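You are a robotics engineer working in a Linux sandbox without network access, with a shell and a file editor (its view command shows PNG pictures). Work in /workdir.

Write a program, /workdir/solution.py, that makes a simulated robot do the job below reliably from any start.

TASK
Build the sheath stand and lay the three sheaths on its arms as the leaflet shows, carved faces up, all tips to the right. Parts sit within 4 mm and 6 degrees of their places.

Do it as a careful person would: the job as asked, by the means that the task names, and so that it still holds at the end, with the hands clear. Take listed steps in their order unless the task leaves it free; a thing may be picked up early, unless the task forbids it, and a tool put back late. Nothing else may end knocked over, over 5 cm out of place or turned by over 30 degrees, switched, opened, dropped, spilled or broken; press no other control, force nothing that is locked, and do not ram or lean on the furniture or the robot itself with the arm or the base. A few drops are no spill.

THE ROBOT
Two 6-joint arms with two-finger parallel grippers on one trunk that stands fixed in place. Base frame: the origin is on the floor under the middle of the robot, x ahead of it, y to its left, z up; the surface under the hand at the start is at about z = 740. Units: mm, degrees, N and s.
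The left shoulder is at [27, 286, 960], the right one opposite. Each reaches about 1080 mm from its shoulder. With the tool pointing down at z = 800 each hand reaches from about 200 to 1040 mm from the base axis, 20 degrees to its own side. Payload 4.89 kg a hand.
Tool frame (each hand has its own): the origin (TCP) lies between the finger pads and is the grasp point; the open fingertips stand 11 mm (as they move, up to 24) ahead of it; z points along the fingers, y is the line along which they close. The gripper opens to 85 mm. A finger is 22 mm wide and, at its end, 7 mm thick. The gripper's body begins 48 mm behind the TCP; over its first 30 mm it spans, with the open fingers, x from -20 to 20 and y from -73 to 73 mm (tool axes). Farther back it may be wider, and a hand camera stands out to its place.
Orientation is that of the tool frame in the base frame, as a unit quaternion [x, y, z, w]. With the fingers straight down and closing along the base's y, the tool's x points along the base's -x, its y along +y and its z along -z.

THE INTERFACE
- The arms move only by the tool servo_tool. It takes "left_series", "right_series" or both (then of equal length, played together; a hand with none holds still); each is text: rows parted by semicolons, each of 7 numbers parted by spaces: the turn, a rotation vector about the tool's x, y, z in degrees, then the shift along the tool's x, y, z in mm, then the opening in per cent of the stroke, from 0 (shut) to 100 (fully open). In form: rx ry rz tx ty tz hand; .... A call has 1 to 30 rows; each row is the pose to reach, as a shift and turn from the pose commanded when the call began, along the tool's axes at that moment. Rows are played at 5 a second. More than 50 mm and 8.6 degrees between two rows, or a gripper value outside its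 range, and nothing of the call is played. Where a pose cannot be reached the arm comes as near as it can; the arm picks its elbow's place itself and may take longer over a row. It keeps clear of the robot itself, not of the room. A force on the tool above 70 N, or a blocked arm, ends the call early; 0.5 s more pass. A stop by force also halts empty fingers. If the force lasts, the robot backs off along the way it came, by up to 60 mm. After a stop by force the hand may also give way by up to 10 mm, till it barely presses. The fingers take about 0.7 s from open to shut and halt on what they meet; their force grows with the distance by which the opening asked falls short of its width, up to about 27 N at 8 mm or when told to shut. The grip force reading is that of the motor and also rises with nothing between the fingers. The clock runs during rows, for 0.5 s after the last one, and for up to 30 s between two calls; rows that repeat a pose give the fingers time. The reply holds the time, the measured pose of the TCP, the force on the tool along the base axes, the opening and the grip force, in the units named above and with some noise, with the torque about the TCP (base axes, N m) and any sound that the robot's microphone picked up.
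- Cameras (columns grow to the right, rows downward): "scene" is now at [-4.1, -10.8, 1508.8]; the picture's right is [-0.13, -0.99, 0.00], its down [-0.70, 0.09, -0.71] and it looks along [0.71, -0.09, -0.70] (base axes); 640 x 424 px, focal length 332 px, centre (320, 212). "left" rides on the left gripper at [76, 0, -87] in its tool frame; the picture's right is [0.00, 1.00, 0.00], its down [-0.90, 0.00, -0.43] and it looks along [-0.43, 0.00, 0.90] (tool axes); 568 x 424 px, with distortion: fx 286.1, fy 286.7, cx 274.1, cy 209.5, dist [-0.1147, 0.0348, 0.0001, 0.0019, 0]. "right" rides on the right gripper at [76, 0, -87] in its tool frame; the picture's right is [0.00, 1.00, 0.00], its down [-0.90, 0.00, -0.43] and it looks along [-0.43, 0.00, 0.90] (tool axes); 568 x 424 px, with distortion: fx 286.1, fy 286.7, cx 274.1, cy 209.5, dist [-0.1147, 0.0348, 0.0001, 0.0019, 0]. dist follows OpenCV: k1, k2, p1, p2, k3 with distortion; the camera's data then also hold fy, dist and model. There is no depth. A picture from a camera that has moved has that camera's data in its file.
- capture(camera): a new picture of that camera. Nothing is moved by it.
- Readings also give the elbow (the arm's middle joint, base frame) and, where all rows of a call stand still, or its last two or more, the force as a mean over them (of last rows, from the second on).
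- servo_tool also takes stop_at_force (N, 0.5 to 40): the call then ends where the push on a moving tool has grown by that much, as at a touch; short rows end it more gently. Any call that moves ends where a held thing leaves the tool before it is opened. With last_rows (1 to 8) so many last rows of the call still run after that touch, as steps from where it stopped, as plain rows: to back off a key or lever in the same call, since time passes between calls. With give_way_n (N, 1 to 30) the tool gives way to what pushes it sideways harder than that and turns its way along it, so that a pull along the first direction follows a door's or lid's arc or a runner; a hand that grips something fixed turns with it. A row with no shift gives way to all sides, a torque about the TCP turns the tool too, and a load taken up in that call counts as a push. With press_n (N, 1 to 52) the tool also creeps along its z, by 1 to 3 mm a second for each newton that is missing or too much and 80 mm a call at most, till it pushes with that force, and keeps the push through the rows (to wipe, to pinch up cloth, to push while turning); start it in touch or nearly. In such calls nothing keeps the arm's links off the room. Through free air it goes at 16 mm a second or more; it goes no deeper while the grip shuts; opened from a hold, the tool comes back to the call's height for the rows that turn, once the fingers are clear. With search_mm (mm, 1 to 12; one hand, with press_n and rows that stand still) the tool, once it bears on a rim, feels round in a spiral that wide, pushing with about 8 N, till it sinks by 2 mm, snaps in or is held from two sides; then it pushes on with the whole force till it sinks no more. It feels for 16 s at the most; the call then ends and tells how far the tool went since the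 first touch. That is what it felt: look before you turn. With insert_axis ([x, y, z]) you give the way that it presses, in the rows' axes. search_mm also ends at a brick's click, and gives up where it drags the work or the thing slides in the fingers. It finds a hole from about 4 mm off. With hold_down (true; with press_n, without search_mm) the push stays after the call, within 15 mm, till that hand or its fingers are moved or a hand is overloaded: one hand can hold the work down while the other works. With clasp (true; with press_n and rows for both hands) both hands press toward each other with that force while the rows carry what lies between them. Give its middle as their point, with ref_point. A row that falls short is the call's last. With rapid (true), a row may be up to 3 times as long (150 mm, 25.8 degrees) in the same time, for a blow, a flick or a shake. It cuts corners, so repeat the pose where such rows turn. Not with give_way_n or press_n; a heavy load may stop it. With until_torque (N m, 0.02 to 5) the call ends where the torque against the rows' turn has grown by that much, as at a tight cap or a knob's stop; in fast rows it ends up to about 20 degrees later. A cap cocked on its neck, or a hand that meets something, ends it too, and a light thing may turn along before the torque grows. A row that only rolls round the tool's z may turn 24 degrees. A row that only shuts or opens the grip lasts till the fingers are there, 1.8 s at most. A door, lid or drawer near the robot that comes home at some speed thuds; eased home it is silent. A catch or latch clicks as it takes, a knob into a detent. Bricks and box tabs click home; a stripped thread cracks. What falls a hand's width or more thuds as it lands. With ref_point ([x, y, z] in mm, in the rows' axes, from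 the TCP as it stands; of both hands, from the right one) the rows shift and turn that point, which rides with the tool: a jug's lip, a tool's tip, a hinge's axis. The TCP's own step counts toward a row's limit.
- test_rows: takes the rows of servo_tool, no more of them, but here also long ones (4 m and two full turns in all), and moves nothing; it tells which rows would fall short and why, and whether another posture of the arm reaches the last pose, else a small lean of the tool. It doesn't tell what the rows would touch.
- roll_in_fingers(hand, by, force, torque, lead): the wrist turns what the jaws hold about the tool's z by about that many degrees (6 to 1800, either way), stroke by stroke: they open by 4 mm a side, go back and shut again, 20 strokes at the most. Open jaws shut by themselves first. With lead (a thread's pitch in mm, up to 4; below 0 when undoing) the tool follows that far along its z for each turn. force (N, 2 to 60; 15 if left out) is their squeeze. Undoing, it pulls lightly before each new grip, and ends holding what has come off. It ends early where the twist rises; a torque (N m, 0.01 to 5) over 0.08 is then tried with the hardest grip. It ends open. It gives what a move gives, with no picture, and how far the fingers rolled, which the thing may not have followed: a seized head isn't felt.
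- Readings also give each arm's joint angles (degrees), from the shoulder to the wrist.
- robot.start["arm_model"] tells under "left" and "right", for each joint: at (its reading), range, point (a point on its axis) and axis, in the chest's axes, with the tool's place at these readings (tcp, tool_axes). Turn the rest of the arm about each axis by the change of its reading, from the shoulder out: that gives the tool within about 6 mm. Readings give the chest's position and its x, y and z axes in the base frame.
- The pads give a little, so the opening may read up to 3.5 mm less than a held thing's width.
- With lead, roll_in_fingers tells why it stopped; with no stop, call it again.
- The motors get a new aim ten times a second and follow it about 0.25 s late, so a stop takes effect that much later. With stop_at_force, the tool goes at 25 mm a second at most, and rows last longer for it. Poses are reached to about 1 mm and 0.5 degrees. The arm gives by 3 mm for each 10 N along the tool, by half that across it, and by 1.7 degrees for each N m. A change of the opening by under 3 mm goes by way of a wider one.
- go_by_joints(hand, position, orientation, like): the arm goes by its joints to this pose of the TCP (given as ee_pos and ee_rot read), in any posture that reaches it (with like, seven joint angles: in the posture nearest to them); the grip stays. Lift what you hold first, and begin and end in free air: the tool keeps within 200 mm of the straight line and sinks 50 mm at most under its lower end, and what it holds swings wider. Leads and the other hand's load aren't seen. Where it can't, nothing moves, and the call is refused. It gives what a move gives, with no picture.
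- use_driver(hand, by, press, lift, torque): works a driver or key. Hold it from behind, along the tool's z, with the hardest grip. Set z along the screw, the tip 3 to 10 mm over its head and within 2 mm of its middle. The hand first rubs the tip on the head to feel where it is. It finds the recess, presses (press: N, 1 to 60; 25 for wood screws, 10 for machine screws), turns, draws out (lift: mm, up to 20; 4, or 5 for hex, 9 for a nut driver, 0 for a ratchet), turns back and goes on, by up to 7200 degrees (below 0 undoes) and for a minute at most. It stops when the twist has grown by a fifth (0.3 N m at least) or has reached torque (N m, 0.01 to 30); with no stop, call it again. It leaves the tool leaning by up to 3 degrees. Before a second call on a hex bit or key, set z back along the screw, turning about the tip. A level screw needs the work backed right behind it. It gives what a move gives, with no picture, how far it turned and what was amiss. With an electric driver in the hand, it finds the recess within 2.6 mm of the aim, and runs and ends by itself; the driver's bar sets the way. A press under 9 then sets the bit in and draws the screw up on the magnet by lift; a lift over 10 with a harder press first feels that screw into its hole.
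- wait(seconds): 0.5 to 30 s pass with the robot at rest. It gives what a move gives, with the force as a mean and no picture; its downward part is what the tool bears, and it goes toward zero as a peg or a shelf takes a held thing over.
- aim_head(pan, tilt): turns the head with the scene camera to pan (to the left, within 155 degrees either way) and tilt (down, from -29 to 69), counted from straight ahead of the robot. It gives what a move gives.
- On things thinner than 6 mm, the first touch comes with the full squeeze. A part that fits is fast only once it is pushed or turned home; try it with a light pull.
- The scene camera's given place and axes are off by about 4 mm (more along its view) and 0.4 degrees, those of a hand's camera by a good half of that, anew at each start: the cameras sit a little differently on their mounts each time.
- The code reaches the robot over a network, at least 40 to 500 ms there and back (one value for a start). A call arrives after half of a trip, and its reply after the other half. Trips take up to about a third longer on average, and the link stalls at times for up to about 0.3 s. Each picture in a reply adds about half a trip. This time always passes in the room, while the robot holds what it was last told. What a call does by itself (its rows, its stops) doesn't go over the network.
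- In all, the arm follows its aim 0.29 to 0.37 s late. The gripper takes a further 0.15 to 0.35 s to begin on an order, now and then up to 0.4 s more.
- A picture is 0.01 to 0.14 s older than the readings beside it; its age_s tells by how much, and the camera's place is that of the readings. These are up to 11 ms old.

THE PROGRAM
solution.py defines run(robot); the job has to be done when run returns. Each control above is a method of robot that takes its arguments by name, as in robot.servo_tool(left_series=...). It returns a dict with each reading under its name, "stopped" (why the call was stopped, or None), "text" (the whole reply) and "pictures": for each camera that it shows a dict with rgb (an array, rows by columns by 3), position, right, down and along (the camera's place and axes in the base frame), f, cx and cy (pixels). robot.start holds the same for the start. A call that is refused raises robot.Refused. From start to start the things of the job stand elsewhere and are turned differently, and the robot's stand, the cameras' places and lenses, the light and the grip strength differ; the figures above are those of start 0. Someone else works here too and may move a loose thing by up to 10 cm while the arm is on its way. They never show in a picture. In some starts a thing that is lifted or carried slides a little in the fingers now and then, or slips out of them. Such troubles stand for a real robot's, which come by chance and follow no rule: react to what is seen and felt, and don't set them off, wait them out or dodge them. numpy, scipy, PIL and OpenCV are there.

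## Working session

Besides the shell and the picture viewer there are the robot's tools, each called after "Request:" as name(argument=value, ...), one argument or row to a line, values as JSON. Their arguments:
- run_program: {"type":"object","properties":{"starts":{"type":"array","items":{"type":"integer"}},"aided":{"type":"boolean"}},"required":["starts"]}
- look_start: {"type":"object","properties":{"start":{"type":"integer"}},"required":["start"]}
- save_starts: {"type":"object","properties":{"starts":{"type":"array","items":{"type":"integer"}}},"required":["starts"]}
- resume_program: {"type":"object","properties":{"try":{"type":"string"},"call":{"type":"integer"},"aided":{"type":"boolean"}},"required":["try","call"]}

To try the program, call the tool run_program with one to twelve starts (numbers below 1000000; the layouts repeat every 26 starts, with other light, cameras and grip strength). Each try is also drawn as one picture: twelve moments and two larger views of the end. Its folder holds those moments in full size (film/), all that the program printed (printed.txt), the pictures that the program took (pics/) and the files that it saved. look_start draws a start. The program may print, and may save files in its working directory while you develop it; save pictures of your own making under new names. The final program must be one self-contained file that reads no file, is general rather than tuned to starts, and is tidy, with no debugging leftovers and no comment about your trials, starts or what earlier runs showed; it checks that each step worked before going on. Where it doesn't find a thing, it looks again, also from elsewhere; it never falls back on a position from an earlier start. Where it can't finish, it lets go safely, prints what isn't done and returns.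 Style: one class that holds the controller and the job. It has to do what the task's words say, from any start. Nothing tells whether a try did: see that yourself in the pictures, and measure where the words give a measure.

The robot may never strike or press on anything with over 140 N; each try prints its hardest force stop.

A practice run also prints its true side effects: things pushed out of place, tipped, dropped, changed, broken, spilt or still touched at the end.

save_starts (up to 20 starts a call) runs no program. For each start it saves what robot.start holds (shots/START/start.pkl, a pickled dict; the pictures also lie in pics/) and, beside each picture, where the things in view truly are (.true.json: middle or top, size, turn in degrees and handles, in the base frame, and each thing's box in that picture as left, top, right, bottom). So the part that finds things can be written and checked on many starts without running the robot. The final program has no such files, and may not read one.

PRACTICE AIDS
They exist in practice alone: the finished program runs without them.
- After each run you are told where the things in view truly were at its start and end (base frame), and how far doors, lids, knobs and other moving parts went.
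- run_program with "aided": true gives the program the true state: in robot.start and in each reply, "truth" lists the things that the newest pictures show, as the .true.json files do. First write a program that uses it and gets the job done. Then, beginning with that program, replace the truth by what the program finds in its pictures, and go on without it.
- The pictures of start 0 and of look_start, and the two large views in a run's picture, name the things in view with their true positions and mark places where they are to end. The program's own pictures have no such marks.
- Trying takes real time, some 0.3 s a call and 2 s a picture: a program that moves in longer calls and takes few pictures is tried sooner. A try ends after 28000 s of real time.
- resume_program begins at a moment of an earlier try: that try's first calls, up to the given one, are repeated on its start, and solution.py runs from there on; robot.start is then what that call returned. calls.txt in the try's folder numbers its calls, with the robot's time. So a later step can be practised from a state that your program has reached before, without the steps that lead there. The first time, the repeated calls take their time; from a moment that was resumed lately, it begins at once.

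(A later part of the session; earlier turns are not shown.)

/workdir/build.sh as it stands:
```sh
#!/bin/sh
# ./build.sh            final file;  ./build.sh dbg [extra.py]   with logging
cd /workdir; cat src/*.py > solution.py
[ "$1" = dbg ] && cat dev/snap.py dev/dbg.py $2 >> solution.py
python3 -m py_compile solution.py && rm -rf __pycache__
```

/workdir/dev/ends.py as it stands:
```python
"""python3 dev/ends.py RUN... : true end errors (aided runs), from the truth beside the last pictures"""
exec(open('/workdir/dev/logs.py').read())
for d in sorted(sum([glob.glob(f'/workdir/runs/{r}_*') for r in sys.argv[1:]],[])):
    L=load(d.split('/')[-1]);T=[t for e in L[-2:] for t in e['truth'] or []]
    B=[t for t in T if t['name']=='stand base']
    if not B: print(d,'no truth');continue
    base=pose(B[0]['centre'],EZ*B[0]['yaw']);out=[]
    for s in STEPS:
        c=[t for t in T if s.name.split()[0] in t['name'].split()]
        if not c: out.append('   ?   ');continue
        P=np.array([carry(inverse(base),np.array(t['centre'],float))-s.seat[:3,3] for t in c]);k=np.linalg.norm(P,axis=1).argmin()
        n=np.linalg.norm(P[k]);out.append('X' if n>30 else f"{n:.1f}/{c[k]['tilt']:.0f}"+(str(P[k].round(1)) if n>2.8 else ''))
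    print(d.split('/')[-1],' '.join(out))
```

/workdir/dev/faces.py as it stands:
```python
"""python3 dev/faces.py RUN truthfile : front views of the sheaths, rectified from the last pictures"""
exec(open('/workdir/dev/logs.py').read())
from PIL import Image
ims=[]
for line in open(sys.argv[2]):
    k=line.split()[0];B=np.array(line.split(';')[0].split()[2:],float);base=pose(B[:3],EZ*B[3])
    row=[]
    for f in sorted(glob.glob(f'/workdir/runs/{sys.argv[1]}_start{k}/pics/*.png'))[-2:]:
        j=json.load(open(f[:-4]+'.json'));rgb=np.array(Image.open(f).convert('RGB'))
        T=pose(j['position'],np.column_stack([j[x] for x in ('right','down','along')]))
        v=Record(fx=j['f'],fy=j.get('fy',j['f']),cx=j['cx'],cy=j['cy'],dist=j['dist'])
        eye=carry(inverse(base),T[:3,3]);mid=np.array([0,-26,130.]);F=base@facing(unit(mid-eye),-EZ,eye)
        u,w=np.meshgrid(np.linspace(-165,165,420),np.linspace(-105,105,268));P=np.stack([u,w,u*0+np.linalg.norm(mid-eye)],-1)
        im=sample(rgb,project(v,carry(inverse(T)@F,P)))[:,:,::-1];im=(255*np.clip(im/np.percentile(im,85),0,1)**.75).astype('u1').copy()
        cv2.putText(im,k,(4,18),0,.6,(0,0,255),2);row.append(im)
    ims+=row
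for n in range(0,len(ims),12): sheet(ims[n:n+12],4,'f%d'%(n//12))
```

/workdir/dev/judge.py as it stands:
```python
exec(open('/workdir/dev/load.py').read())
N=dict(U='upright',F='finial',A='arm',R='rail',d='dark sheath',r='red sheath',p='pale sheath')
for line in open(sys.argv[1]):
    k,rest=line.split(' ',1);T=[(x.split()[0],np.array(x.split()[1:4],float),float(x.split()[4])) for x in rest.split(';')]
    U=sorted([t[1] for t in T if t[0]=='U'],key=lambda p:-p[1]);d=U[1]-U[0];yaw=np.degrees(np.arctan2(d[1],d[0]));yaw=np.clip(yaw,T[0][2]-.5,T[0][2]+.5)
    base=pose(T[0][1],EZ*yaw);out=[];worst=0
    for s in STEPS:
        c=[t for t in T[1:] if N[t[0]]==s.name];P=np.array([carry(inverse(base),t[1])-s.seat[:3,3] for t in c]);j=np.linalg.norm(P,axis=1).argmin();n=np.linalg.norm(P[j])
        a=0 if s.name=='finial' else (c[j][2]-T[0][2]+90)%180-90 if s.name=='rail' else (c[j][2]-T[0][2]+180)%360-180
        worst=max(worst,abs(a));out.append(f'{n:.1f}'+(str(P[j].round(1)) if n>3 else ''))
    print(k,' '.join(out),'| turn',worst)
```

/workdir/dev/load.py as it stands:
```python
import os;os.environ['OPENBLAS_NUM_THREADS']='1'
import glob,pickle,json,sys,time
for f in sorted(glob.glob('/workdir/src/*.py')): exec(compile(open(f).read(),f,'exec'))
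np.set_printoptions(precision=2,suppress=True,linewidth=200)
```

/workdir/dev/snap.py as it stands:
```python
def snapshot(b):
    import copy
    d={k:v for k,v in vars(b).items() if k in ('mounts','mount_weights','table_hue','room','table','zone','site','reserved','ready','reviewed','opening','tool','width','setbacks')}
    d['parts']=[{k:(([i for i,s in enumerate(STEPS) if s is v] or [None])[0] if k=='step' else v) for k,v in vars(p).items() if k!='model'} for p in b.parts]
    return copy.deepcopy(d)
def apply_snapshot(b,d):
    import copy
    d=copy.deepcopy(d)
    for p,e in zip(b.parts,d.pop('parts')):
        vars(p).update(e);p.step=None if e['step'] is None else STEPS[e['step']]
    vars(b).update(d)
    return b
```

View /workdir/v/f0.png

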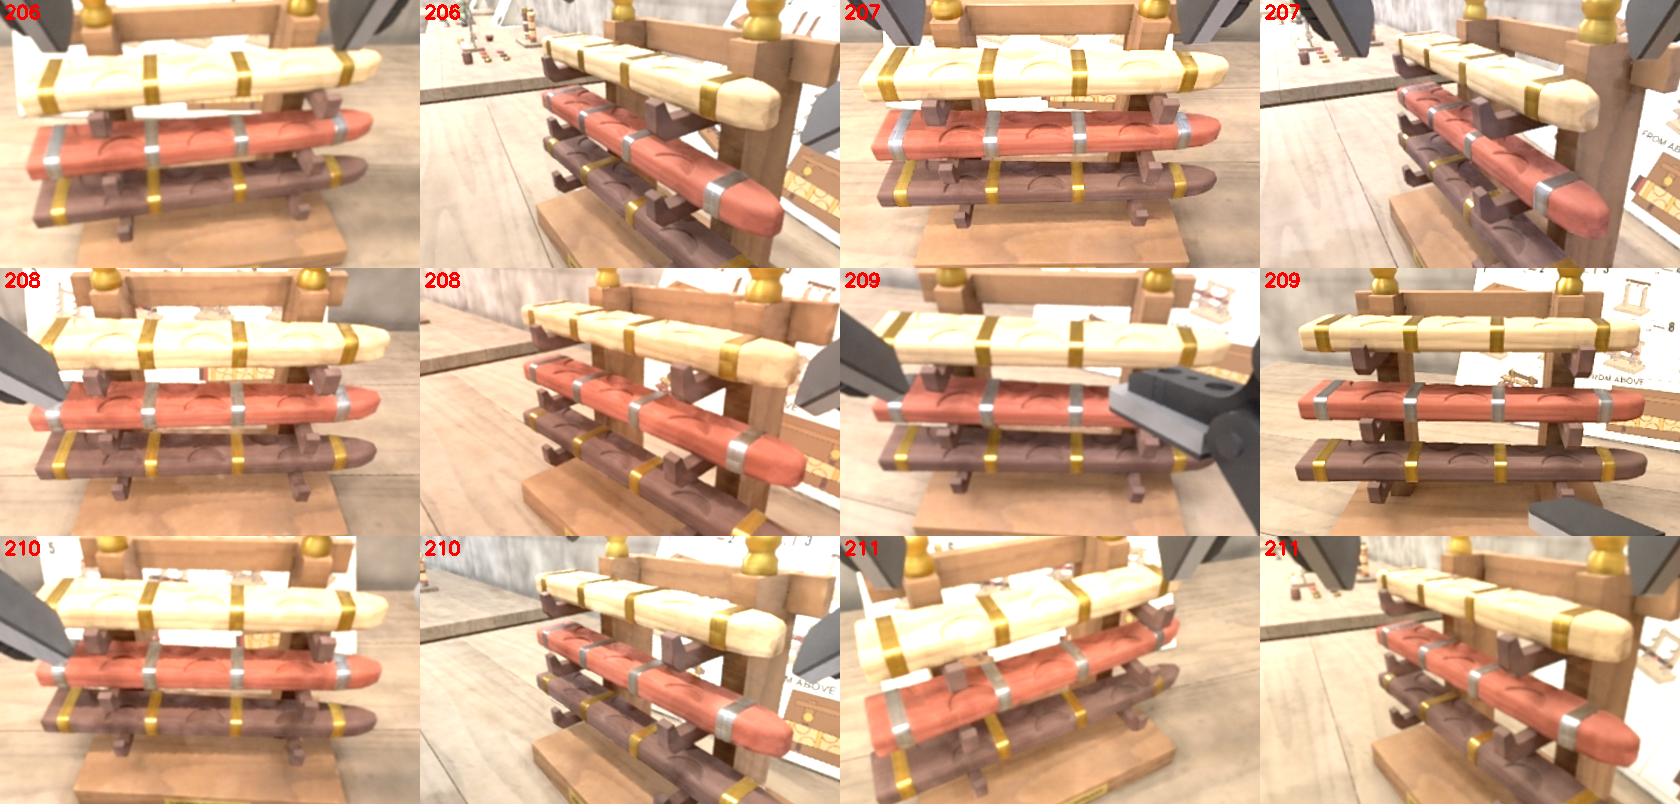

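View /workdir/v/f1.png

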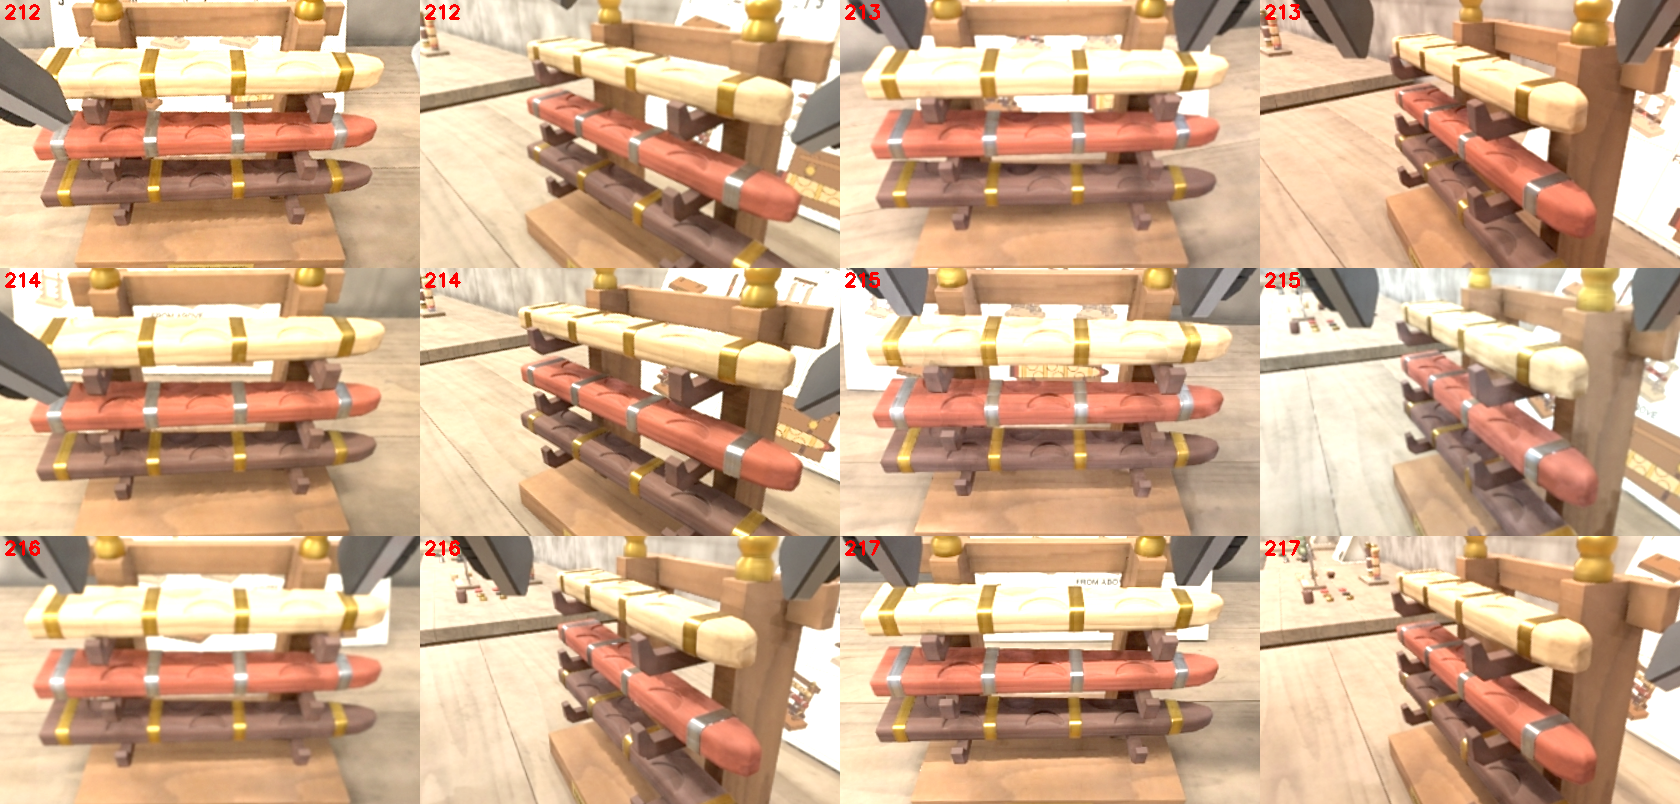

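```bash
cd /workdir; cp -r src dev/src_031; ./build.sh dbg
```

```text
(no output)
```

Request:
run_program(
  starts=[213,218,219,220,221,222,223,224,225,226,227,228],
  aided=true,
)

```text
start 213: the program ran to its end; ended at 782 s after 449 calls; force stops 0; side effects: none; picture: runs/032_start213/film.png
truly, at the start (base frame, mm): stand base middle [865.0, 119.0, 754.0], turned -104.0 degrees; stand upright middle [806.0, 311.0, 750.0], turned 94.0 degrees; brass finial middle [1004.0, 466.0, 755.0], turned 78.0 degrees; stand arm middle [657.0, 220.0, 751.0], turned -87.0 degrees; stand arm middle [707.0, 155.0, 751.0], turned -89.0 degrees; stand arm middle [668.0, 128.0, 751.0], turned -91.0 degrees; stand upright middle [734.0, 391.0, 750.0], turned 81.0 degrees; brass finial middle [999.0, 359.0, 755.0], turned -11.0 degrees; stand arm middle [689.0, 74.0, 751.0], turned -86.0 degrees; stand arm middle [649.0, 38.0, 751.0], turned -89.0 degrees; stand arm middle [704.0, -27.0, 751.0], turned -124.0 degrees; stand rail middle [733.0, 504.0, 753.0], turned 31.0 degrees; dark finished sheath middle [786.0, -345.0, 750.0], turned -155.0 degrees; red finished sheath middle [740.0, -111.0, 750.0], turned 177.0 degrees; pale finished sheath middle [733.0, -206.0, 750.0], turned -171.0 degrees
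truly, at the end (base frame, mm): stand base middle [865.0, 119.0, 754.0], turned -104.0 degrees; stand upright middle [911.0, 185.0, 861.0], turned -104.0 degrees; brass finial middle [862.0, 42.0, 978.0], turned 54.0 degrees; stand arm middle [827.0, 52.0, 818.0], turned -105.0 degrees; stand arm middle [827.0, 51.0, 928.0], turned -104.0 degrees; stand arm middle [863.0, 196.0, 928.0], turned -104.0 degrees; stand upright middle [874.0, 39.0, 861.0], turned -105.0 degrees; brass finial middle [899.0, 188.0, 978.0], turned -29.0 degrees; stand arm middle [827.0, 51.0, 873.0], turned -105.0 degrees; stand arm middle [864.0, 196.0, 873.0], turned -104.0 degrees; stand arm middle [863.0, 196.0, 818.0], turned -104.0 degrees; stand rail middle [906.0, 108.0, 950.0], turned 76.0 degrees; dark finished sheath middle [842.0, 124.0, 829.0], turned -104.0 degrees; red finished sheath middle [840.0, 126.0, 884.0], turned -104.0 degrees; pale finished sheath middle [839.0, 126.0, 939.0], turned -105.0 degrees
Setback: the upright slipped out of the fingers
The stand is built and the sheaths lie on it.

start 218: the program ran to its end; ended at 774 s after 397 calls; force stops 0; side effects: none; picture: runs/032_start218/film.png
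truly, at the start (base frame, mm): stand base middle [911.0, 94.0, 754.0], turned 55.0 degrees; stand upright middle [762.0, 328.0, 750.0], turned 99.0 degrees; brass finial middle [630.0, 537.0, 755.0], turned -168.0 degrees; stand arm middle [708.0, 225.0, 751.0], turned -108.0 degrees; stand arm middle [648.0, 171.0, 751.0], turned -77.0 degrees; stand arm middle [670.0, 121.0, 751.0], turned -94.0 degrees; stand upright middle [743.0, 415.0, 750.0], turned 85.0 degrees; brass finial middle [842.0, 536.0, 755.0], turned 120.0 degrees; stand arm middle [665.0, 75.0, 751.0], turned 80.0 degrees; stand arm middle [695.0, 33.0, 751.0], turned -85.0 degrees; stand arm middle [692.0, -27.0, 751.0], turned -108.0 degrees; stand rail middle [845.0, 271.0, 753.0], turned 179.0 degrees; dark finished sheath middle [812.0, -390.0, 750.0], turned -152.0 degrees; red finished sheath middle [754.0, -124.0, 750.0], turned -170.0 degrees; pale finished sheath middle [745.0, -237.0, 750.0], turned -5.0 degrees
truly, at the end (base frame, mm): stand base middle [874.0, 100.0, 754.0], turned -90.0 degrees; stand upright middle [901.0, 175.0, 861.0], turned -89.0 degrees; brass finial middle [890.0, 26.0, 978.0], turned -177.0 degrees; stand arm middle [852.0, 175.0, 818.0], turned -89.0 degrees; stand arm middle [853.0, 175.0, 928.0], turned -89.0 degrees; stand arm middle [854.0, 25.0, 873.0], turned -89.0 degrees; stand upright middle [902.0, 25.0, 861.0], turned -90.0 degrees; brass finial middle [890.0, 175.0, 978.0], turned 116.0 degrees; stand arm middle [853.0, 26.0, 928.0], turned -90.0 degrees; stand arm middle [853.0, 174.0, 873.0], turned -89.0 degrees; stand arm middle [853.0, 25.0, 818.0], turned -90.0 degrees; stand rail middle [916.0, 101.0, 950.0], turned 90.0 degrees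; dark finished sheath middle [848.0, 99.0, 829.0], turned -90.0 degrees; red finished sheath middle [846.0, 99.0, 884.0], turned -90.0 degrees; pale finished sheath middle [848.0, 100.0, 939.0], turned -90.0 degrees
The stand is built and the sheaths lie on it.

start 219: the program ran to its end; ended at 1025 s after 469 calls; force stops 0; side effects: none; picture: runs/032_start219/film.png
truly, at the start (base frame, mm): stand base middle [891.0, 20.0, 754.0], turned -41.0 degrees; stand upright middle [745.0, 218.0, 750.0], turned 99.0 degrees; brass finial middle [677.0, 397.0, 755.0], turned -88.0 degrees; stand arm middle [690.0, 135.0, 751.0], turned -42.0 degrees; stand arm middle [666.0, 73.0, 751.0], turned -88.0 degrees; stand arm middle [656.0, 11.0, 751.0], turned -89.0 degrees; stand upright middle [763.0, 296.0, 750.0], turned 81.0 degrees; brass finial middle [976.0, 270.0, 755.0], turned 76.0 degrees; stand arm middle [664.0, -22.0, 751.0], turned -86.0 degrees; stand arm middle [675.0, -93.0, 751.0], turned -173.0 degrees; stand arm middle [640.0, -162.0, 751.0], turned -6.0 degrees; stand rail middle [870.0, 492.0, 753.0], turned -113.0 degrees; dark finished sheath middle [833.0, -405.0, 750.0], turned -162.0 degrees; red finished sheath middle [800.0, -183.0, 750.0], turned -177.0 degrees; pale finished sheath middle [746.0, -275.0, 750.0], turned -175.0 degrees
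truly, at the end (base frame, mm): stand base middle [858.0, 20.0, 754.0], turned -89.0 degrees; stand upright middle [885.0, 96.0, 861.0], turned -89.0 degrees; brass finial middle [873.0, 96.0, 978.0], turned 158.0 degrees; stand arm middle [839.0, -55.0, 818.0], turned -88.0 degrees; stand arm middle [836.0, 94.0, 873.0], turned -88.0 degrees; stand arm middle [836.0, 95.0, 928.0], turned -89.0 degrees; stand upright middle [887.0, -54.0, 861.0], turned -89.0 degrees; brass finial middle [876.0, -54.0, 978.0], turned 2.0 degrees; stand arm middle [839.0, -55.0, 928.0], turned -89.0 degrees; stand arm middle [836.0, 95.0, 818.0], turned -88.0 degrees; stand arm middle [839.0, -55.0, 873.0], turned -89.0 degrees; stand rail middle [900.0, 21.0, 950.0], turned 91.0 degrees; dark finished sheath middle [833.0, 20.0, 829.0], turned -89.0 degrees; red finished sheath middle [833.0, 20.0, 884.0], turned -88.0 degrees; pale finished sheath middle [833.0, 20.0, 939.0], turned -89.0 degrees
Setback: the finial slipped out of the fingers
Setback: the fingers did not close on the finial
The stand is built and the sheaths lie on it.

start 220: the program ran to its end; ended at 833 s after 431 calls; force stops 0; side effects: none; picture: runs/032_start220/film.png
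truly, at the start (base frame, mm): stand base middle [930.0, 26.0, 754.0], turned 104.0 degrees; stand upright middle [721.0, 219.0, 750.0], turned 93.0 degrees; brass finial middle [742.0, 482.0, 755.0], turned -113.0 degrees; stand arm middle [624.0, 128.0, 751.0], turned -80.0 degrees; stand arm middle [752.0, 136.0, 751.0], turned -85.0 degrees; stand arm middle [769.0, 8.0, 751.0], turned -121.0 degrees; stand upright middle [745.0, 322.0, 750.0], turned 92.0 degrees; brass finial middle [960.0, 367.0, 755.0], turned 27.0 degrees; stand arm middle [631.0, 7.0, 751.0], turned 164.0 degrees; stand arm middle [727.0, -52.0, 751.0], turned -107.0 degrees; stand arm middle [735.0, -169.0, 751.0], turned 174.0 degrees; stand rail middle [745.0, 402.0, 753.0], turned 5.0 degrees; dark finished sheath middle [884.0, -458.0, 750.0], turned -35.0 degrees; red finished sheath middle [895.0, -201.0, 750.0], turned 179.0 degrees; pale finished sheath middle [763.0, -273.0, 750.0], turned -180.0 degrees
truly, at the end (base frame, mm): stand base middle [828.0, 101.0, 754.0], turned -90.0 degrees; stand upright middle [856.0, 176.0, 861.0], turned -89.0 degrees; brass finial middle [844.0, 176.0, 978.0], turned 59.0 degrees; stand arm middle [807.0, 175.0, 873.0], turned -90.0 degrees; stand arm middle [807.0, 175.0, 928.0], turned -89.0 degrees; stand arm middle [808.0, 24.0, 928.0], turned -88.0 degrees; stand upright middle [857.0, 26.0, 861.0], turned -89.0 degrees; brass finial middle [845.0, 26.0, 978.0], turned 24.0 degrees; stand arm middle [807.0, 175.0, 818.0], turned -89.0 degrees; stand arm middle [808.0, 25.0, 818.0], turned -89.0 degrees; stand arm middle [809.0, 24.0, 873.0], turned -88.0 degrees; stand rail middle [870.0, 101.0, 950.0], turned 90.0 degrees;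 dark finished sheath middle [802.0, 101.0, 829.0], turned -90.0 degrees; red finished sheath middle [803.0, 100.0, 884.0], turned -89.0 degrees; pale finished sheath middle [803.0, 100.0, 939.0], turned -89.0 degrees
The stand is built and the sheaths lie on it.

start 221: the program ran to its end; ended at 803 s after 421 calls; force stops 0; side effects: none; picture: runs/032_start221/film.png
truly, at the start (base frame, mm): stand base middle [896.0, -19.0, 754.0], turned -104.0 degrees; stand upright middle [770.0, 214.0, 750.0], turned 93.0 degrees; brass finial middle [662.0, 119.0, 755.0], turned -76.0 degrees; stand arm middle [732.0, 135.0, 751.0], turned 119.0 degrees; stand arm middle [678.0, 73.0, 751.0], turned -79.0 degrees; stand arm middle [656.0, 24.0, 751.0], turned -102.0 degrees; stand upright middle [836.0, 335.0, 750.0], turned 97.0 degrees; brass finial middle [931.0, 182.0, 755.0], turned 61.0 degrees; stand arm middle [704.0, -25.0, 751.0], turned 101.0 degrees; stand arm middle [708.0, -96.0, 751.0], turned -84.0 degrees; stand arm middle [613.0, -82.0, 751.0], turned -167.0 degrees; stand rail middle [731.0, 480.0, 753.0], turned -23.0 degrees; dark finished sheath middle [885.0, -395.0, 750.0], turned 172.0 degrees; red finished sheath middle [807.0, -212.0, 750.0], turned -176.0 degrees; pale finished sheath middle [874.0, -302.0, 750.0], turned -5.0 degrees
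truly, at the end (base frame, mm): stand base middle [896.0, -19.0, 754.0], turned -104.0 degrees; stand upright middle [906.0, -99.0, 861.0], turned -104.0 degrees; brass finial middle [894.0, -96.0, 978.0], turned -86.0 degrees; stand arm middle [894.0, 58.0, 928.0], turned -103.0 degrees; stand arm middle [895.0, 58.0, 873.0], turned -104.0 degrees; stand arm middle [859.0, -87.0, 873.0], turned -104.0 degrees; stand upright middle [942.0, 47.0, 861.0], turned -104.0 degrees; brass finial middle [930.0, 49.0, 978.0], turned 44.0 degrees; stand arm middle [859.0, -87.0, 928.0], turned -104.0 degrees; stand arm middle [859.0, -86.0, 818.0], turned -104.0 degrees; stand arm middle [893.0, 58.0, 818.0], turned -103.0 degrees; stand rail middle [937.0, -29.0, 950.0], turned -104.0 degrees; dark finished sheath middle [872.0, -13.0, 829.0], turned -104.0 degrees; red finished sheath middle [872.0, -14.0, 884.0], turned -103.0 degrees; pale finished sheath middle [871.0, -13.0, 939.0], turned -105.0 degrees
The stand is built and the sheaths lie on it.

start 222: the program ran to its end; ended at 750 s after 412 calls; force stops 0; side effects: none; picture: runs/032_start222/film.png
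truly, at the start (base frame, mm): stand base middle [886.0, 7.0, 754.0], turned -93.0 degrees; stand upright middle [779.0, 228.0, 750.0], turned 96.0 degrees; brass finial middle [918.0, 399.0, 755.0], turned 94.0 degrees; stand arm middle [666.0, 118.0, 751.0], turned -88.0 degrees; stand arm middle [749.0, 52.0, 751.0], turned 79.0 degrees; stand arm middle [656.0, 44.0, 751.0], turned -143.0 degrees; stand upright middle [753.0, 336.0, 750.0], turned 92.0 degrees; brass finial middle [985.0, 318.0, 755.0], turned 149.0 degrees; stand arm middle [679.0, -26.0, 751.0], turned -89.0 degrees; stand arm middle [719.0, -79.0, 751.0], turned -50.0 degrees; stand arm middle [830.0, -154.0, 751.0], turned -78.0 degrees; stand rail middle [704.0, 465.0, 753.0], turned -27.0 degrees; dark finished sheath middle [814.0, -444.0, 750.0], turned -167.0 degrees; red finished sheath middle [781.0, -215.0, 750.0], turned -176.0 degrees; pale finished sheath middle [871.0, -319.0, 750.0], turned 7.0 degrees
truly, at the end (base frame, mm): stand base middle [886.0, 7.0, 754.0], turned -93.0 degrees; stand upright middle [919.0, 81.0, 861.0], turned -93.0 degrees; brass finial middle [907.0, 81.0, 977.0], turned 102.0 degrees; stand arm middle [869.0, 83.0, 873.0], turned -94.0 degrees; stand arm middle [861.0, -67.0, 928.0], turned -93.0 degrees; stand arm middle [870.0, 83.0, 818.0], turned -92.0 degrees; stand upright middle [910.0, -70.0, 861.0], turned -93.0 degrees; brass finial middle [898.0, -69.0, 978.0], turned -50.0 degrees; stand arm middle [861.0, -67.0, 873.0], turned -93.0 degrees; stand arm middle [861.0, -67.0, 818.0], turned -93.0 degrees; stand arm middle [870.0, 83.0, 928.0], turned -93.0 degrees; stand rail middle [928.0, 5.0, 950.0], turned -93.0 degrees; dark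 finished sheath middle [862.0, 9.0, 829.0], turned -93.0 degrees; red finished sheath middle [860.0, 8.0, 884.0], turned -94.0 degrees; pale finished sheath middle [860.0, 9.0, 939.0], turned -94.0 degrees
Setback: the finial slipped out of the fingers
The stand is built and the sheaths lie on it.

start 223: the program ran to its end; ended at 723 s after 403 calls; force stops 0; side effects: none; picture: runs/032_start223/film.png
truly, at the start (base frame, mm): stand base middle [876.0, 0.0, 754.0], turned -91.0 degrees; stand upright middle [785.0, 217.0, 750.0], turned 106.0 degrees; brass finial middle [940.0, 276.0, 755.0], turned -24.0 degrees; stand arm middle [691.0, 116.0, 751.0], turned -117.0 degrees; stand arm middle [660.0, 59.0, 751.0], turned -87.0 degrees; stand arm middle [660.0, 16.0, 751.0], turned -88.0 degrees; stand upright middle [714.0, 335.0, 750.0], turned 74.0 degrees; brass finial middle [951.0, 223.0, 755.0], turned 111.0 degrees; stand arm middle [727.0, -14.0, 751.0], turned -89.0 degrees; stand arm middle [740.0, -54.0, 751.0], turned -98.0 degrees; stand arm middle [777.0, -156.0, 751.0], turned 2.0 degrees; stand rail middle [758.0, 519.0, 753.0], turned 26.0 degrees; dark finished sheath middle [739.0, -377.0, 750.0], turned -174.0 degrees; red finished sheath middle [792.0, -239.0, 750.0], turned -180.0 degrees; pale finished sheath middle [780.0, -300.0, 750.0], turned -180.0 degrees
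truly, at the end (base frame, mm): stand base middle [876.0, -1.0, 754.0], turned -91.0 degrees; stand upright middle [906.0, 74.0, 861.0], turned -91.0 degrees; brass finial middle [891.0, -76.0, 978.0], turned -111.0 degrees; stand arm middle [857.0, 74.0, 818.0], turned -90.0 degrees; stand arm middle [858.0, 74.0, 873.0], turned -91.0 degrees; stand arm middle [854.0, -75.0, 873.0], turned -91.0 degrees; stand upright middle [903.0, -76.0, 861.0], turned -91.0 degrees; brass finial middle [894.0, 74.0, 978.0], turned 111.0 degrees; stand arm middle [854.0, -75.0, 928.0], turned -91.0 degrees; stand arm middle [857.0, 74.0, 928.0], turned -90.0 degrees; stand arm middle [854.0, -75.0, 818.0], turned -91.0 degrees; stand rail middle [919.0, -1.0, 950.0], turned -91.0 degrees; dark finished sheath middle [851.0, -1.0, 829.0], turned -91.0 degrees; red finished sheath middle [851.0, -1.0, 884.0], turned -91.0 degrees; pale finished sheath middle [851.0, -1.0, 939.0], turned -91.0 degrees
The stand is built and the sheaths lie on it.

start 224: the program ran to its end; ended at 1025 s after 478 calls; force stops 0; side effects: none; picture: runs/032_start224/film.png
truly, at the start (base frame, mm): stand base middle [940.0, 48.0, 754.0], turned 83.0 degrees; stand upright middle [741.0, 280.0, 750.0], turned 99.0 degrees; brass finial middle [778.0, -70.0, 755.0], turned -26.0 degrees; stand arm middle [636.0, 160.0, 751.0], turned 44.0 degrees; stand arm middle [819.0, 94.0, 751.0], turned 165.0 degrees; stand arm middle [730.0, 79.0, 751.0], turned -76.0 degrees; stand upright middle [769.0, 392.0, 750.0], turned 90.0 degrees; brass finial middle [982.0, 345.0, 755.0], turned 65.0 degrees; stand arm middle [663.0, 31.0, 751.0], turned -93.0 degrees; stand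 arm middle [709.0, -96.0, 751.0], turned -2.0 degrees; stand arm middle [647.0, -113.0, 751.0], turned -117.0 degrees; stand rail middle [879.0, 548.0, 753.0], turned -150.0 degrees; dark finished sheath middle [818.0, -347.0, 750.0], turned -5.0 degrees; red finished sheath middle [773.0, -180.0, 750.0], turned -179.0 degrees; pale finished sheath middle [719.0, -255.0, 750.0], turned 174.0 degrees
truly, at the end (base frame, mm): stand base middle [800.0, 19.0, 754.0], turned -80.0 degrees; stand upright middle [815.0, 98.0, 861.0], turned -80.0 degrees; brass finial middle [828.0, -52.0, 978.0], turned -28.0 degrees; stand arm middle [792.0, -59.0, 928.0], turned -80.0 degrees; stand arm middle [767.0, 90.0, 928.0], turned -81.0 degrees; stand arm middle [767.0, 89.0, 873.0], turned -80.0 degrees; stand upright middle [840.0, -50.0, 861.0], turned -80.0 degrees; brass finial middle [802.0, 96.0, 977.0], turned 76.0 degrees; stand arm middle [766.0, 89.0, 818.0], turned -80.0 degrees; stand arm middle [792.0, -59.0, 818.0], turned -80.0 degrees; stand arm middle [792.0, -59.0, 873.0], turned -79.0 degrees; stand rail middle [841.0, 26.0, 950.0], turned 100.0 degrees; dark finished sheath middle [773.0, 15.0, 828.0], turned -81.0 degrees; red finished sheath middle [775.0, 14.0, 884.0], turned -79.0 degrees; pale finished sheath middle [773.0, 15.0, 939.0], turned -81.0 degrees
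The stand is built and the sheaths lie on it.

start 225: the program ran to its end; ended at 715 s after 409 calls; force stops 0; side effects: none; picture: runs/032_start225/film.png
truly, at the start (base frame, mm): stand base middle [868.0, -108.0, 754.0], turned -85.0 degrees; stand upright middle [811.0, 93.0, 750.0], turned 89.0 degrees; brass finial middle [837.0, 348.0, 755.0], turned 128.0 degrees; stand arm middle [651.0, 12.0, 751.0], turned 79.0 degrees; stand arm middle [685.0, -39.0, 751.0], turned -87.0 degrees; stand arm middle [680.0, -83.0, 751.0], turned -83.0 degrees; stand upright middle [766.0, 192.0, 750.0], turned 89.0 degrees; brass finial middle [664.0, 372.0, 755.0], turned -162.0 degrees; stand arm middle [646.0, -136.0, 751.0], turned -84.0 degrees; stand arm middle [661.0, -198.0, 751.0], turned -90.0 degrees; stand arm middle [668.0, -250.0, 751.0], turned -90.0 degrees; stand rail middle [839.0, 286.0, 753.0], turned -5.0 degrees; dark finished sheath middle [801.0, -535.0, 750.0], turned -4.0 degrees; red finished sheath middle [774.0, -324.0, 750.0], turned 179.0 degrees; pale finished sheath middle [750.0, -417.0, 750.0], turned -174.0 degrees
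truly, at the end (base frame, mm): stand base middle [867.0, -108.0, 754.0], turned -85.0 degrees; stand upright middle [889.0, -31.0, 861.0], turned -85.0 degrees; brass finial middle [877.0, -31.0, 978.0], turned 140.0 degrees; stand arm middle [853.0, -185.0, 928.0], turned -85.0 degrees; stand arm middle [853.0, -185.0, 818.0], turned -85.0 degrees; stand arm middle [840.0, -34.0, 818.0], turned -86.0 degrees; stand upright middle [902.0, -180.0, 861.0], turned -85.0 degrees; brass finial middle [889.0, -182.0, 978.0], turned -160.0 degrees; stand arm middle [841.0, -35.0, 873.0], turned -85.0 degrees; stand arm middle [840.0, -35.0, 928.0], turned -85.0 degrees; stand arm middle [853.0, -185.0, 873.0], turned -85.0 degrees; stand rail middle [909.0, -104.0, 950.0], turned -85.0 degrees; dark finished sheath middle [843.0, -111.0, 829.0], turned -85.0 degrees; red finished sheath middle [842.0, -110.0, 884.0], turned -85.0 degrees; pale finished sheath middle [840.0, -110.0, 939.0], turned -86.0 degrees
The stand is built and the sheaths lie on it.

start 226: the program ran to its end; ended at 796 s after 446 calls; force stops 0; side effects: none; picture: runs/032_start226/film.png
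truly, at the start (base frame, mm): stand base middle [916.0, 39.0, 754.0], turned -83.0 degrees; stand upright middle [751.0, 232.0, 750.0], turned 97.0 degrees; brass finial middle [584.0, 60.0, 755.0], turned -152.0 degrees; stand arm middle [665.0, 105.0, 751.0], turned 99.0 degrees; stand arm middle [687.0, 62.0, 751.0], turned -91.0 degrees; stand arm middle [682.0, 31.0, 751.0], turned -91.0 degrees; stand upright middle [754.0, 350.0, 750.0], turned 80.0 degrees; brass finial middle [766.0, 130.0, 755.0], turned -79.0 degrees; stand arm middle [739.0, -7.0, 751.0], turned -90.0 degrees; stand arm middle [718.0, -52.0, 751.0], turned -104.0 degrees; stand arm middle [776.0, -133.0, 751.0], turned 121.0 degrees; stand rail middle [791.0, 493.0, 753.0], turned 16.0 degrees; dark finished sheath middle [788.0, -399.0, 750.0], turned -11.0 degrees; red finished sheath middle [776.0, -228.0, 750.0], turned -175.0 degrees; pale finished sheath middle [780.0, -300.0, 750.0], turned -180.0 degrees
truly, at the end (base frame, mm): stand base middle [917.0, 39.0, 754.0], turned -83.0 degrees; stand upright middle [936.0, 117.0, 861.0], turned -83.0 degrees; brass finial middle [942.0, -34.0, 978.0], turned 92.0 degrees; stand arm middle [887.0, 110.0, 873.0], turned -82.0 degrees; stand arm middle [887.0, 111.0, 928.0], turned -83.0 degrees; stand arm middle [906.0, -38.0, 873.0], turned -83.0 degrees; stand upright middle [954.0, -32.0, 861.0], turned -83.0 degrees; brass finial middle [924.0, 116.0, 978.0], turned -82.0 degrees; stand arm middle [906.0, -37.0, 818.0], turned -83.0 degrees; stand arm middle [887.0, 111.0, 818.0], turned -82.0 degrees; stand arm middle [906.0, -38.0, 928.0], turned -82.0 degrees; stand rail middle [959.0, 44.0, 950.0], turned -83.0 degrees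; dark finished sheath middle [890.0, 34.0, 829.0], turned -83.0 degrees; red finished sheath middle [892.0, 36.0, 884.0], turned -83.0 degrees; pale finished sheath middle [890.0, 36.0, 939.0], turned -84.0 degrees
Setback: the dark sheath slipped out of the fingers
The stand is built and the sheaths lie on it.

start 227: the program ran to its end; ended at 846 s after 437 calls; force stops 0; side effects: none; picture: runs/032_start227/film.png
truly, at the start (base frame, mm): stand base middle [883.0, -107.0, 754.0], turned -80.0 degrees; stand upright middle [828.0, 93.0, 750.0], turned 98.0 degrees; brass finial middle [989.0, 118.0, 755.0], turned -54.0 degrees; stand arm middle [649.0, 12.0, 751.0], turned -124.0 degrees; stand arm middle [756.0, -99.0, 751.0], turned 3.0 degrees; stand arm middle [642.0, -57.0, 751.0], turned -74.0 degrees; stand upright middle [719.0, 229.0, 750.0], turned 82.0 degrees; brass finial middle [873.0, 210.0, 755.0], turned 175.0 degrees; stand arm middle [656.0, -135.0, 751.0], turned -97.0 degrees; stand arm middle [700.0, -213.0, 751.0], turned 169.0 degrees; stand arm middle [629.0, -239.0, 751.0], turned -114.0 degrees; stand rail middle [785.0, 367.0, 753.0], turned 12.0 degrees; dark finished sheath middle [889.0, -518.0, 750.0], turned 9.0 degrees; red finished sheath middle [774.0, -312.0, 750.0], turned -174.0 degrees; pale finished sheath middle [891.0, -414.0, 750.0], turned 175.0 degrees
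truly, at the end (base frame, mm): stand base middle [882.0, -107.0, 754.0], turned -80.0 degrees; stand upright middle [896.0, -28.0, 861.0], turned -80.0 degrees; brass finial middle [910.0, -178.0, 978.0], turned -44.0 degrees; stand arm middle [848.0, -37.0, 928.0], turned -80.0 degrees; stand arm middle [875.0, -184.0, 873.0], turned -80.0 degrees; stand arm middle [874.0, -185.0, 818.0], turned -79.0 degrees; stand upright middle [923.0, -176.0, 861.0], turned -80.0 degrees; brass finial middle [884.0, -30.0, 978.0], turned -180.0 degrees; stand arm middle [848.0, -37.0, 818.0], turned -80.0 degrees; stand arm middle [875.0, -185.0, 928.0], turned -80.0 degrees; stand arm middle [847.0, -37.0, 873.0], turned -80.0 degrees; stand rail middle [923.0, -99.0, 950.0], turned -80.0 degrees; dark finished sheath middle [856.0, -112.0, 829.0], turned -80.0 degrees; red finished sheath middle [857.0, -111.0, 884.0], turned -80.0 degrees; pale finished sheath middle [856.0, -111.0, 939.0], turned -80.0 degrees
Setback: the dark sheath is not where it was
Setback: the right arm did not get there: stopped in row 9 (right hand): the arm was blocked (forearm on something outside); the commanded pose is now the measured one
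The stand is built and the sheaths lie on it.

start 228: the program ran to its end; ended at 902 s after 473 calls; force stops 0; side effects: none; picture: runs/032_start228/film.png
truly, at the start (base frame, mm): stand base middle [951.0, 98.0, 754.0], turned -76.0 degrees; stand upright middle [764.0, 326.0, 750.0], turned 96.0 degrees; brass finial middle [975.0, 443.0, 755.0], turned -55.0 degrees; stand arm middle [718.0, 240.0, 751.0], turned -120.0 degrees; stand arm middle [694.0, 168.0, 751.0], turned -111.0 degrees; stand arm middle [818.0, 136.0, 751.0], turned -18.0 degrees; stand upright middle [802.0, 446.0, 750.0], turned 88.0 degrees; brass finial middle [992.0, 280.0, 755.0], turned 172.0 degrees; stand arm middle [649.0, 44.0, 751.0], turned 17.0 degrees; stand arm middle [797.0, 47.0, 751.0], turned -61.0 degrees; stand arm middle [732.0, -29.0, 751.0], turned -87.0 degrees; stand rail middle [771.0, 522.0, 753.0], turned 3.0 degrees; dark finished sheath middle [887.0, -271.0, 750.0], turned 178.0 degrees; red finished sheath middle [853.0, -108.0, 750.0], turned -176.0 degrees; pale finished sheath middle [905.0, -200.0, 750.0], turned -179.0 degrees
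truly, at the end (base frame, mm): stand base middle [877.0, 99.0, 754.0], turned -89.0 degrees; stand upright middle [905.0, 174.0, 861.0], turned -90.0 degrees; brass finial middle [893.0, 174.0, 978.0], turned -57.0 degrees; stand arm middle [855.0, 173.0, 818.0], turned -88.0 degrees; stand arm middle [856.0, 174.0, 928.0], turned -89.0 degrees; stand arm middle [858.0, 23.0, 928.0], turned -89.0 degrees; stand upright middle [906.0, 24.0, 861.0], turned -90.0 degrees; brass finial middle [894.0, 24.0, 978.0], turned 170.0 degrees; stand arm middle [857.0, 24.0, 818.0], turned -90.0 degrees; stand arm middle [856.0, 24.0, 873.0], turned -90.0 degrees; stand arm middle [855.0, 173.0, 873.0], turned -89.0 degrees; stand rail middle [919.0, 99.0, 950.0], turned -90.0 degrees; dark finished sheath middle [851.0, 98.0, 829.0], turned -90.0 degrees; red finished sheath middle [852.0, 99.0, 884.0], turned -88.0 degrees; pale finished sheath middle [853.0, 99.0, 939.0], turned -89.0 degrees
Setback: the base is not seen where it should be
The stand is built and the sheaths lie on it.
```

```bash
cd /workdir; export OPENBLAS_NUM_THREADS=1; ./build.sh; cmp solution.py dev/solution_031.py && echo "tidy build restored"; python3 dev/ends.py 032; grep -n "!!!" runs/032_*/dbg.txt | cut -c1-330
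```

```text
tidy build restored
032_start213 0.7/0 0.5/0 0.9/0 1.9/2 1.9/2 2.4/2 1.8/2 1.9/2 1.8/2 0.5/0 0.6/0 2.7/2 1.1/2 1.3/2
032_start218 1.0/0 0.0/0 1.0/0 1.7/2 1.6/2 1.9/2 2.1/2 1.6/2 1.9/2 0.3/0 1.0/0 1.3/2 2.4/2 0.8/2
032_start219 0.6/0 0.6/0 0.4/0 1.8/2 1.9/2 1.8/2 1.9/2 1.8/2 1.9/2 0.9/0 1.0/0 1.4/2 1.4/2 1.4/2
032_start220 0.0/0 1.0/0 0.3/0 1.9/2 2.3/2 1.9/2 3.4/2[ 2.   2.3 -1.6] 1.9/2 2.9/2[ 2.   1.3 -1.6] 0.3/0 1.0/0 0.8/2 1.6/2 1.6/2
032_start221 0.7/0 1.1/0 0.4/0 1.9/2 2.5/2 2.4/2 2.4/2 1.9/2 2.4/2 1.0/0 0.8/0 1.5/2 2.0/2 0.9/2
032_start222 1.2/0 0.6/0 0.4/0 2.1/2 1.6/2 1.6/2 1.6/2 2.1/2 1.6/2 1.3/0 0.4/0 2.2/2 0.9/2 1.0/2
032_start223 0.9/0 0.6/0 1.2/0 1.9/2 1.8/2 2.6/2 1.8/2 1.9/2 1.8/2 0.8/0 0.5/0 1.4/2 1.4/2 1.4/2
032_start224 0.5/0 0.6/0 0.6/0 1.6/2 1.7/2 1.9/2 1.7/2 2.1/2 1.7/2 1.1/0 0.8/0 1.5/2 1.1/2 1.7/2
032_start225 0.7/0 0.6/0 0.5/0 2.1/2 1.8/2 2.4/2 1.8/2 1.8/2 1.8/2 1.1/0 0.9/0 2.2/2 1.2/2 1.4/2
032_start226 0.4/0 0.1/0 0.4/0 1.6/2 2.2/2 1.8/2 1.9/2 1.6/2 1.9/2 0.7/0 0.6/0 2.3/2 1.1/2 1.4/2
032_start227 0.6/0 0.4/0 0.9/0 1.6/2 1.7/2 1.9/2 1.9/2 1.6/2 1.9/2 0.9/0 0.8/0 1.0/2 1.1/2 1.0/2
032_start228 1.4/0 0.6/0 0.8/0 1.8/2 1.6/2 1.8/2 1.9/2 2.3/2 2.0/2 1.4/0 0.5/0 1.0/2 1.4/2 2.2/2
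runs/032_start213/dbg.txt:31:!!! [135s c66 v20 cpu31] the upright slipped out of the fingers ['advance', 'mount', 'mount', 'fetch', 'pick', 'lift', 'follow', 'servo'] 0.82/1.0 0.85/0.9
runs/032_start219/dbg.txt:166:!!! [570s c270 v86 cpu59] the finial slipped out of the fingers ['advance', 'mount', 'mount', 'bring', 'travel', 'follow', 'servo'] 0.70/1.0 0.71/1.0 0.70/1.0 0.70/1.0 0.70/1.0
runs/032_start219/dbg.txt:175:!!! [632s c291 v91 cpu73] the fingers did not close on the finial ['advance', 'mount', 'mount', 'fetch', 'pick', 'take', 'close_on', 'close_on'] 0.39/1.0 0.39/1.0 0.39/1.0 0.39/1.0 0.39/1.0
runs/032_start222/dbg.txt:168:!!! [485s c267 v87 cpu69] the finial slipped out of the fingers ['advance', 'mount', 'mount', 'bring', 'travel', 'follow', 'servo'] 0.68/1.0 0.68/1.0 0.69/1.0 0.69/1.0 0.70/1.0
runs/032_start226/dbg.txt:202:!!! [546s c324 v106 cpu68] the dark sheath slipped out of the fingers ['advance', 'mount', 'mount', 'fetch', 'pick', 'lift', 'follow', 'servo'] 0.22/0.3 0.28/0.3 0.33/0.3 0.25/0.4 0.35/0.4 0.40/0.5
runs/032_start227/dbg.txt:181:!!! [562s c297 v96 cpu79] the dark sheath is not where it was ['advance', 'mount', 'mount', 'fetch', 'pick', 'take'] 0.22/0.9 0.24/0.9 0.35/0.9 0.31/0.9 0.35/0.9 0.31/0.9
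runs/032_start227/dbg.txt:183:!!! [586s c308 v99 cpu79] the right arm did not get there: stopped in row 9 (right hand): the arm was blocked (forearm on something outside); the commanded pose is now the measured one ['advance', 'look_around', 'look_for', 'look_for', 'glance', 'take_vantage', 'follow'] 0.22/0.9 0.24/0.9 0.35/0.9 0
runs/032_start228/dbg.txt:24:!!! [122s c49 v16 cpu34] the base is not seen where it should be ['advance', 'mount', 'mount', 'bring', 'align', 'align'] 0.08/0.5 0.08/0.5 0.09/0.5 0.08/0.5 0.13/0.5 0.08/0.5
```

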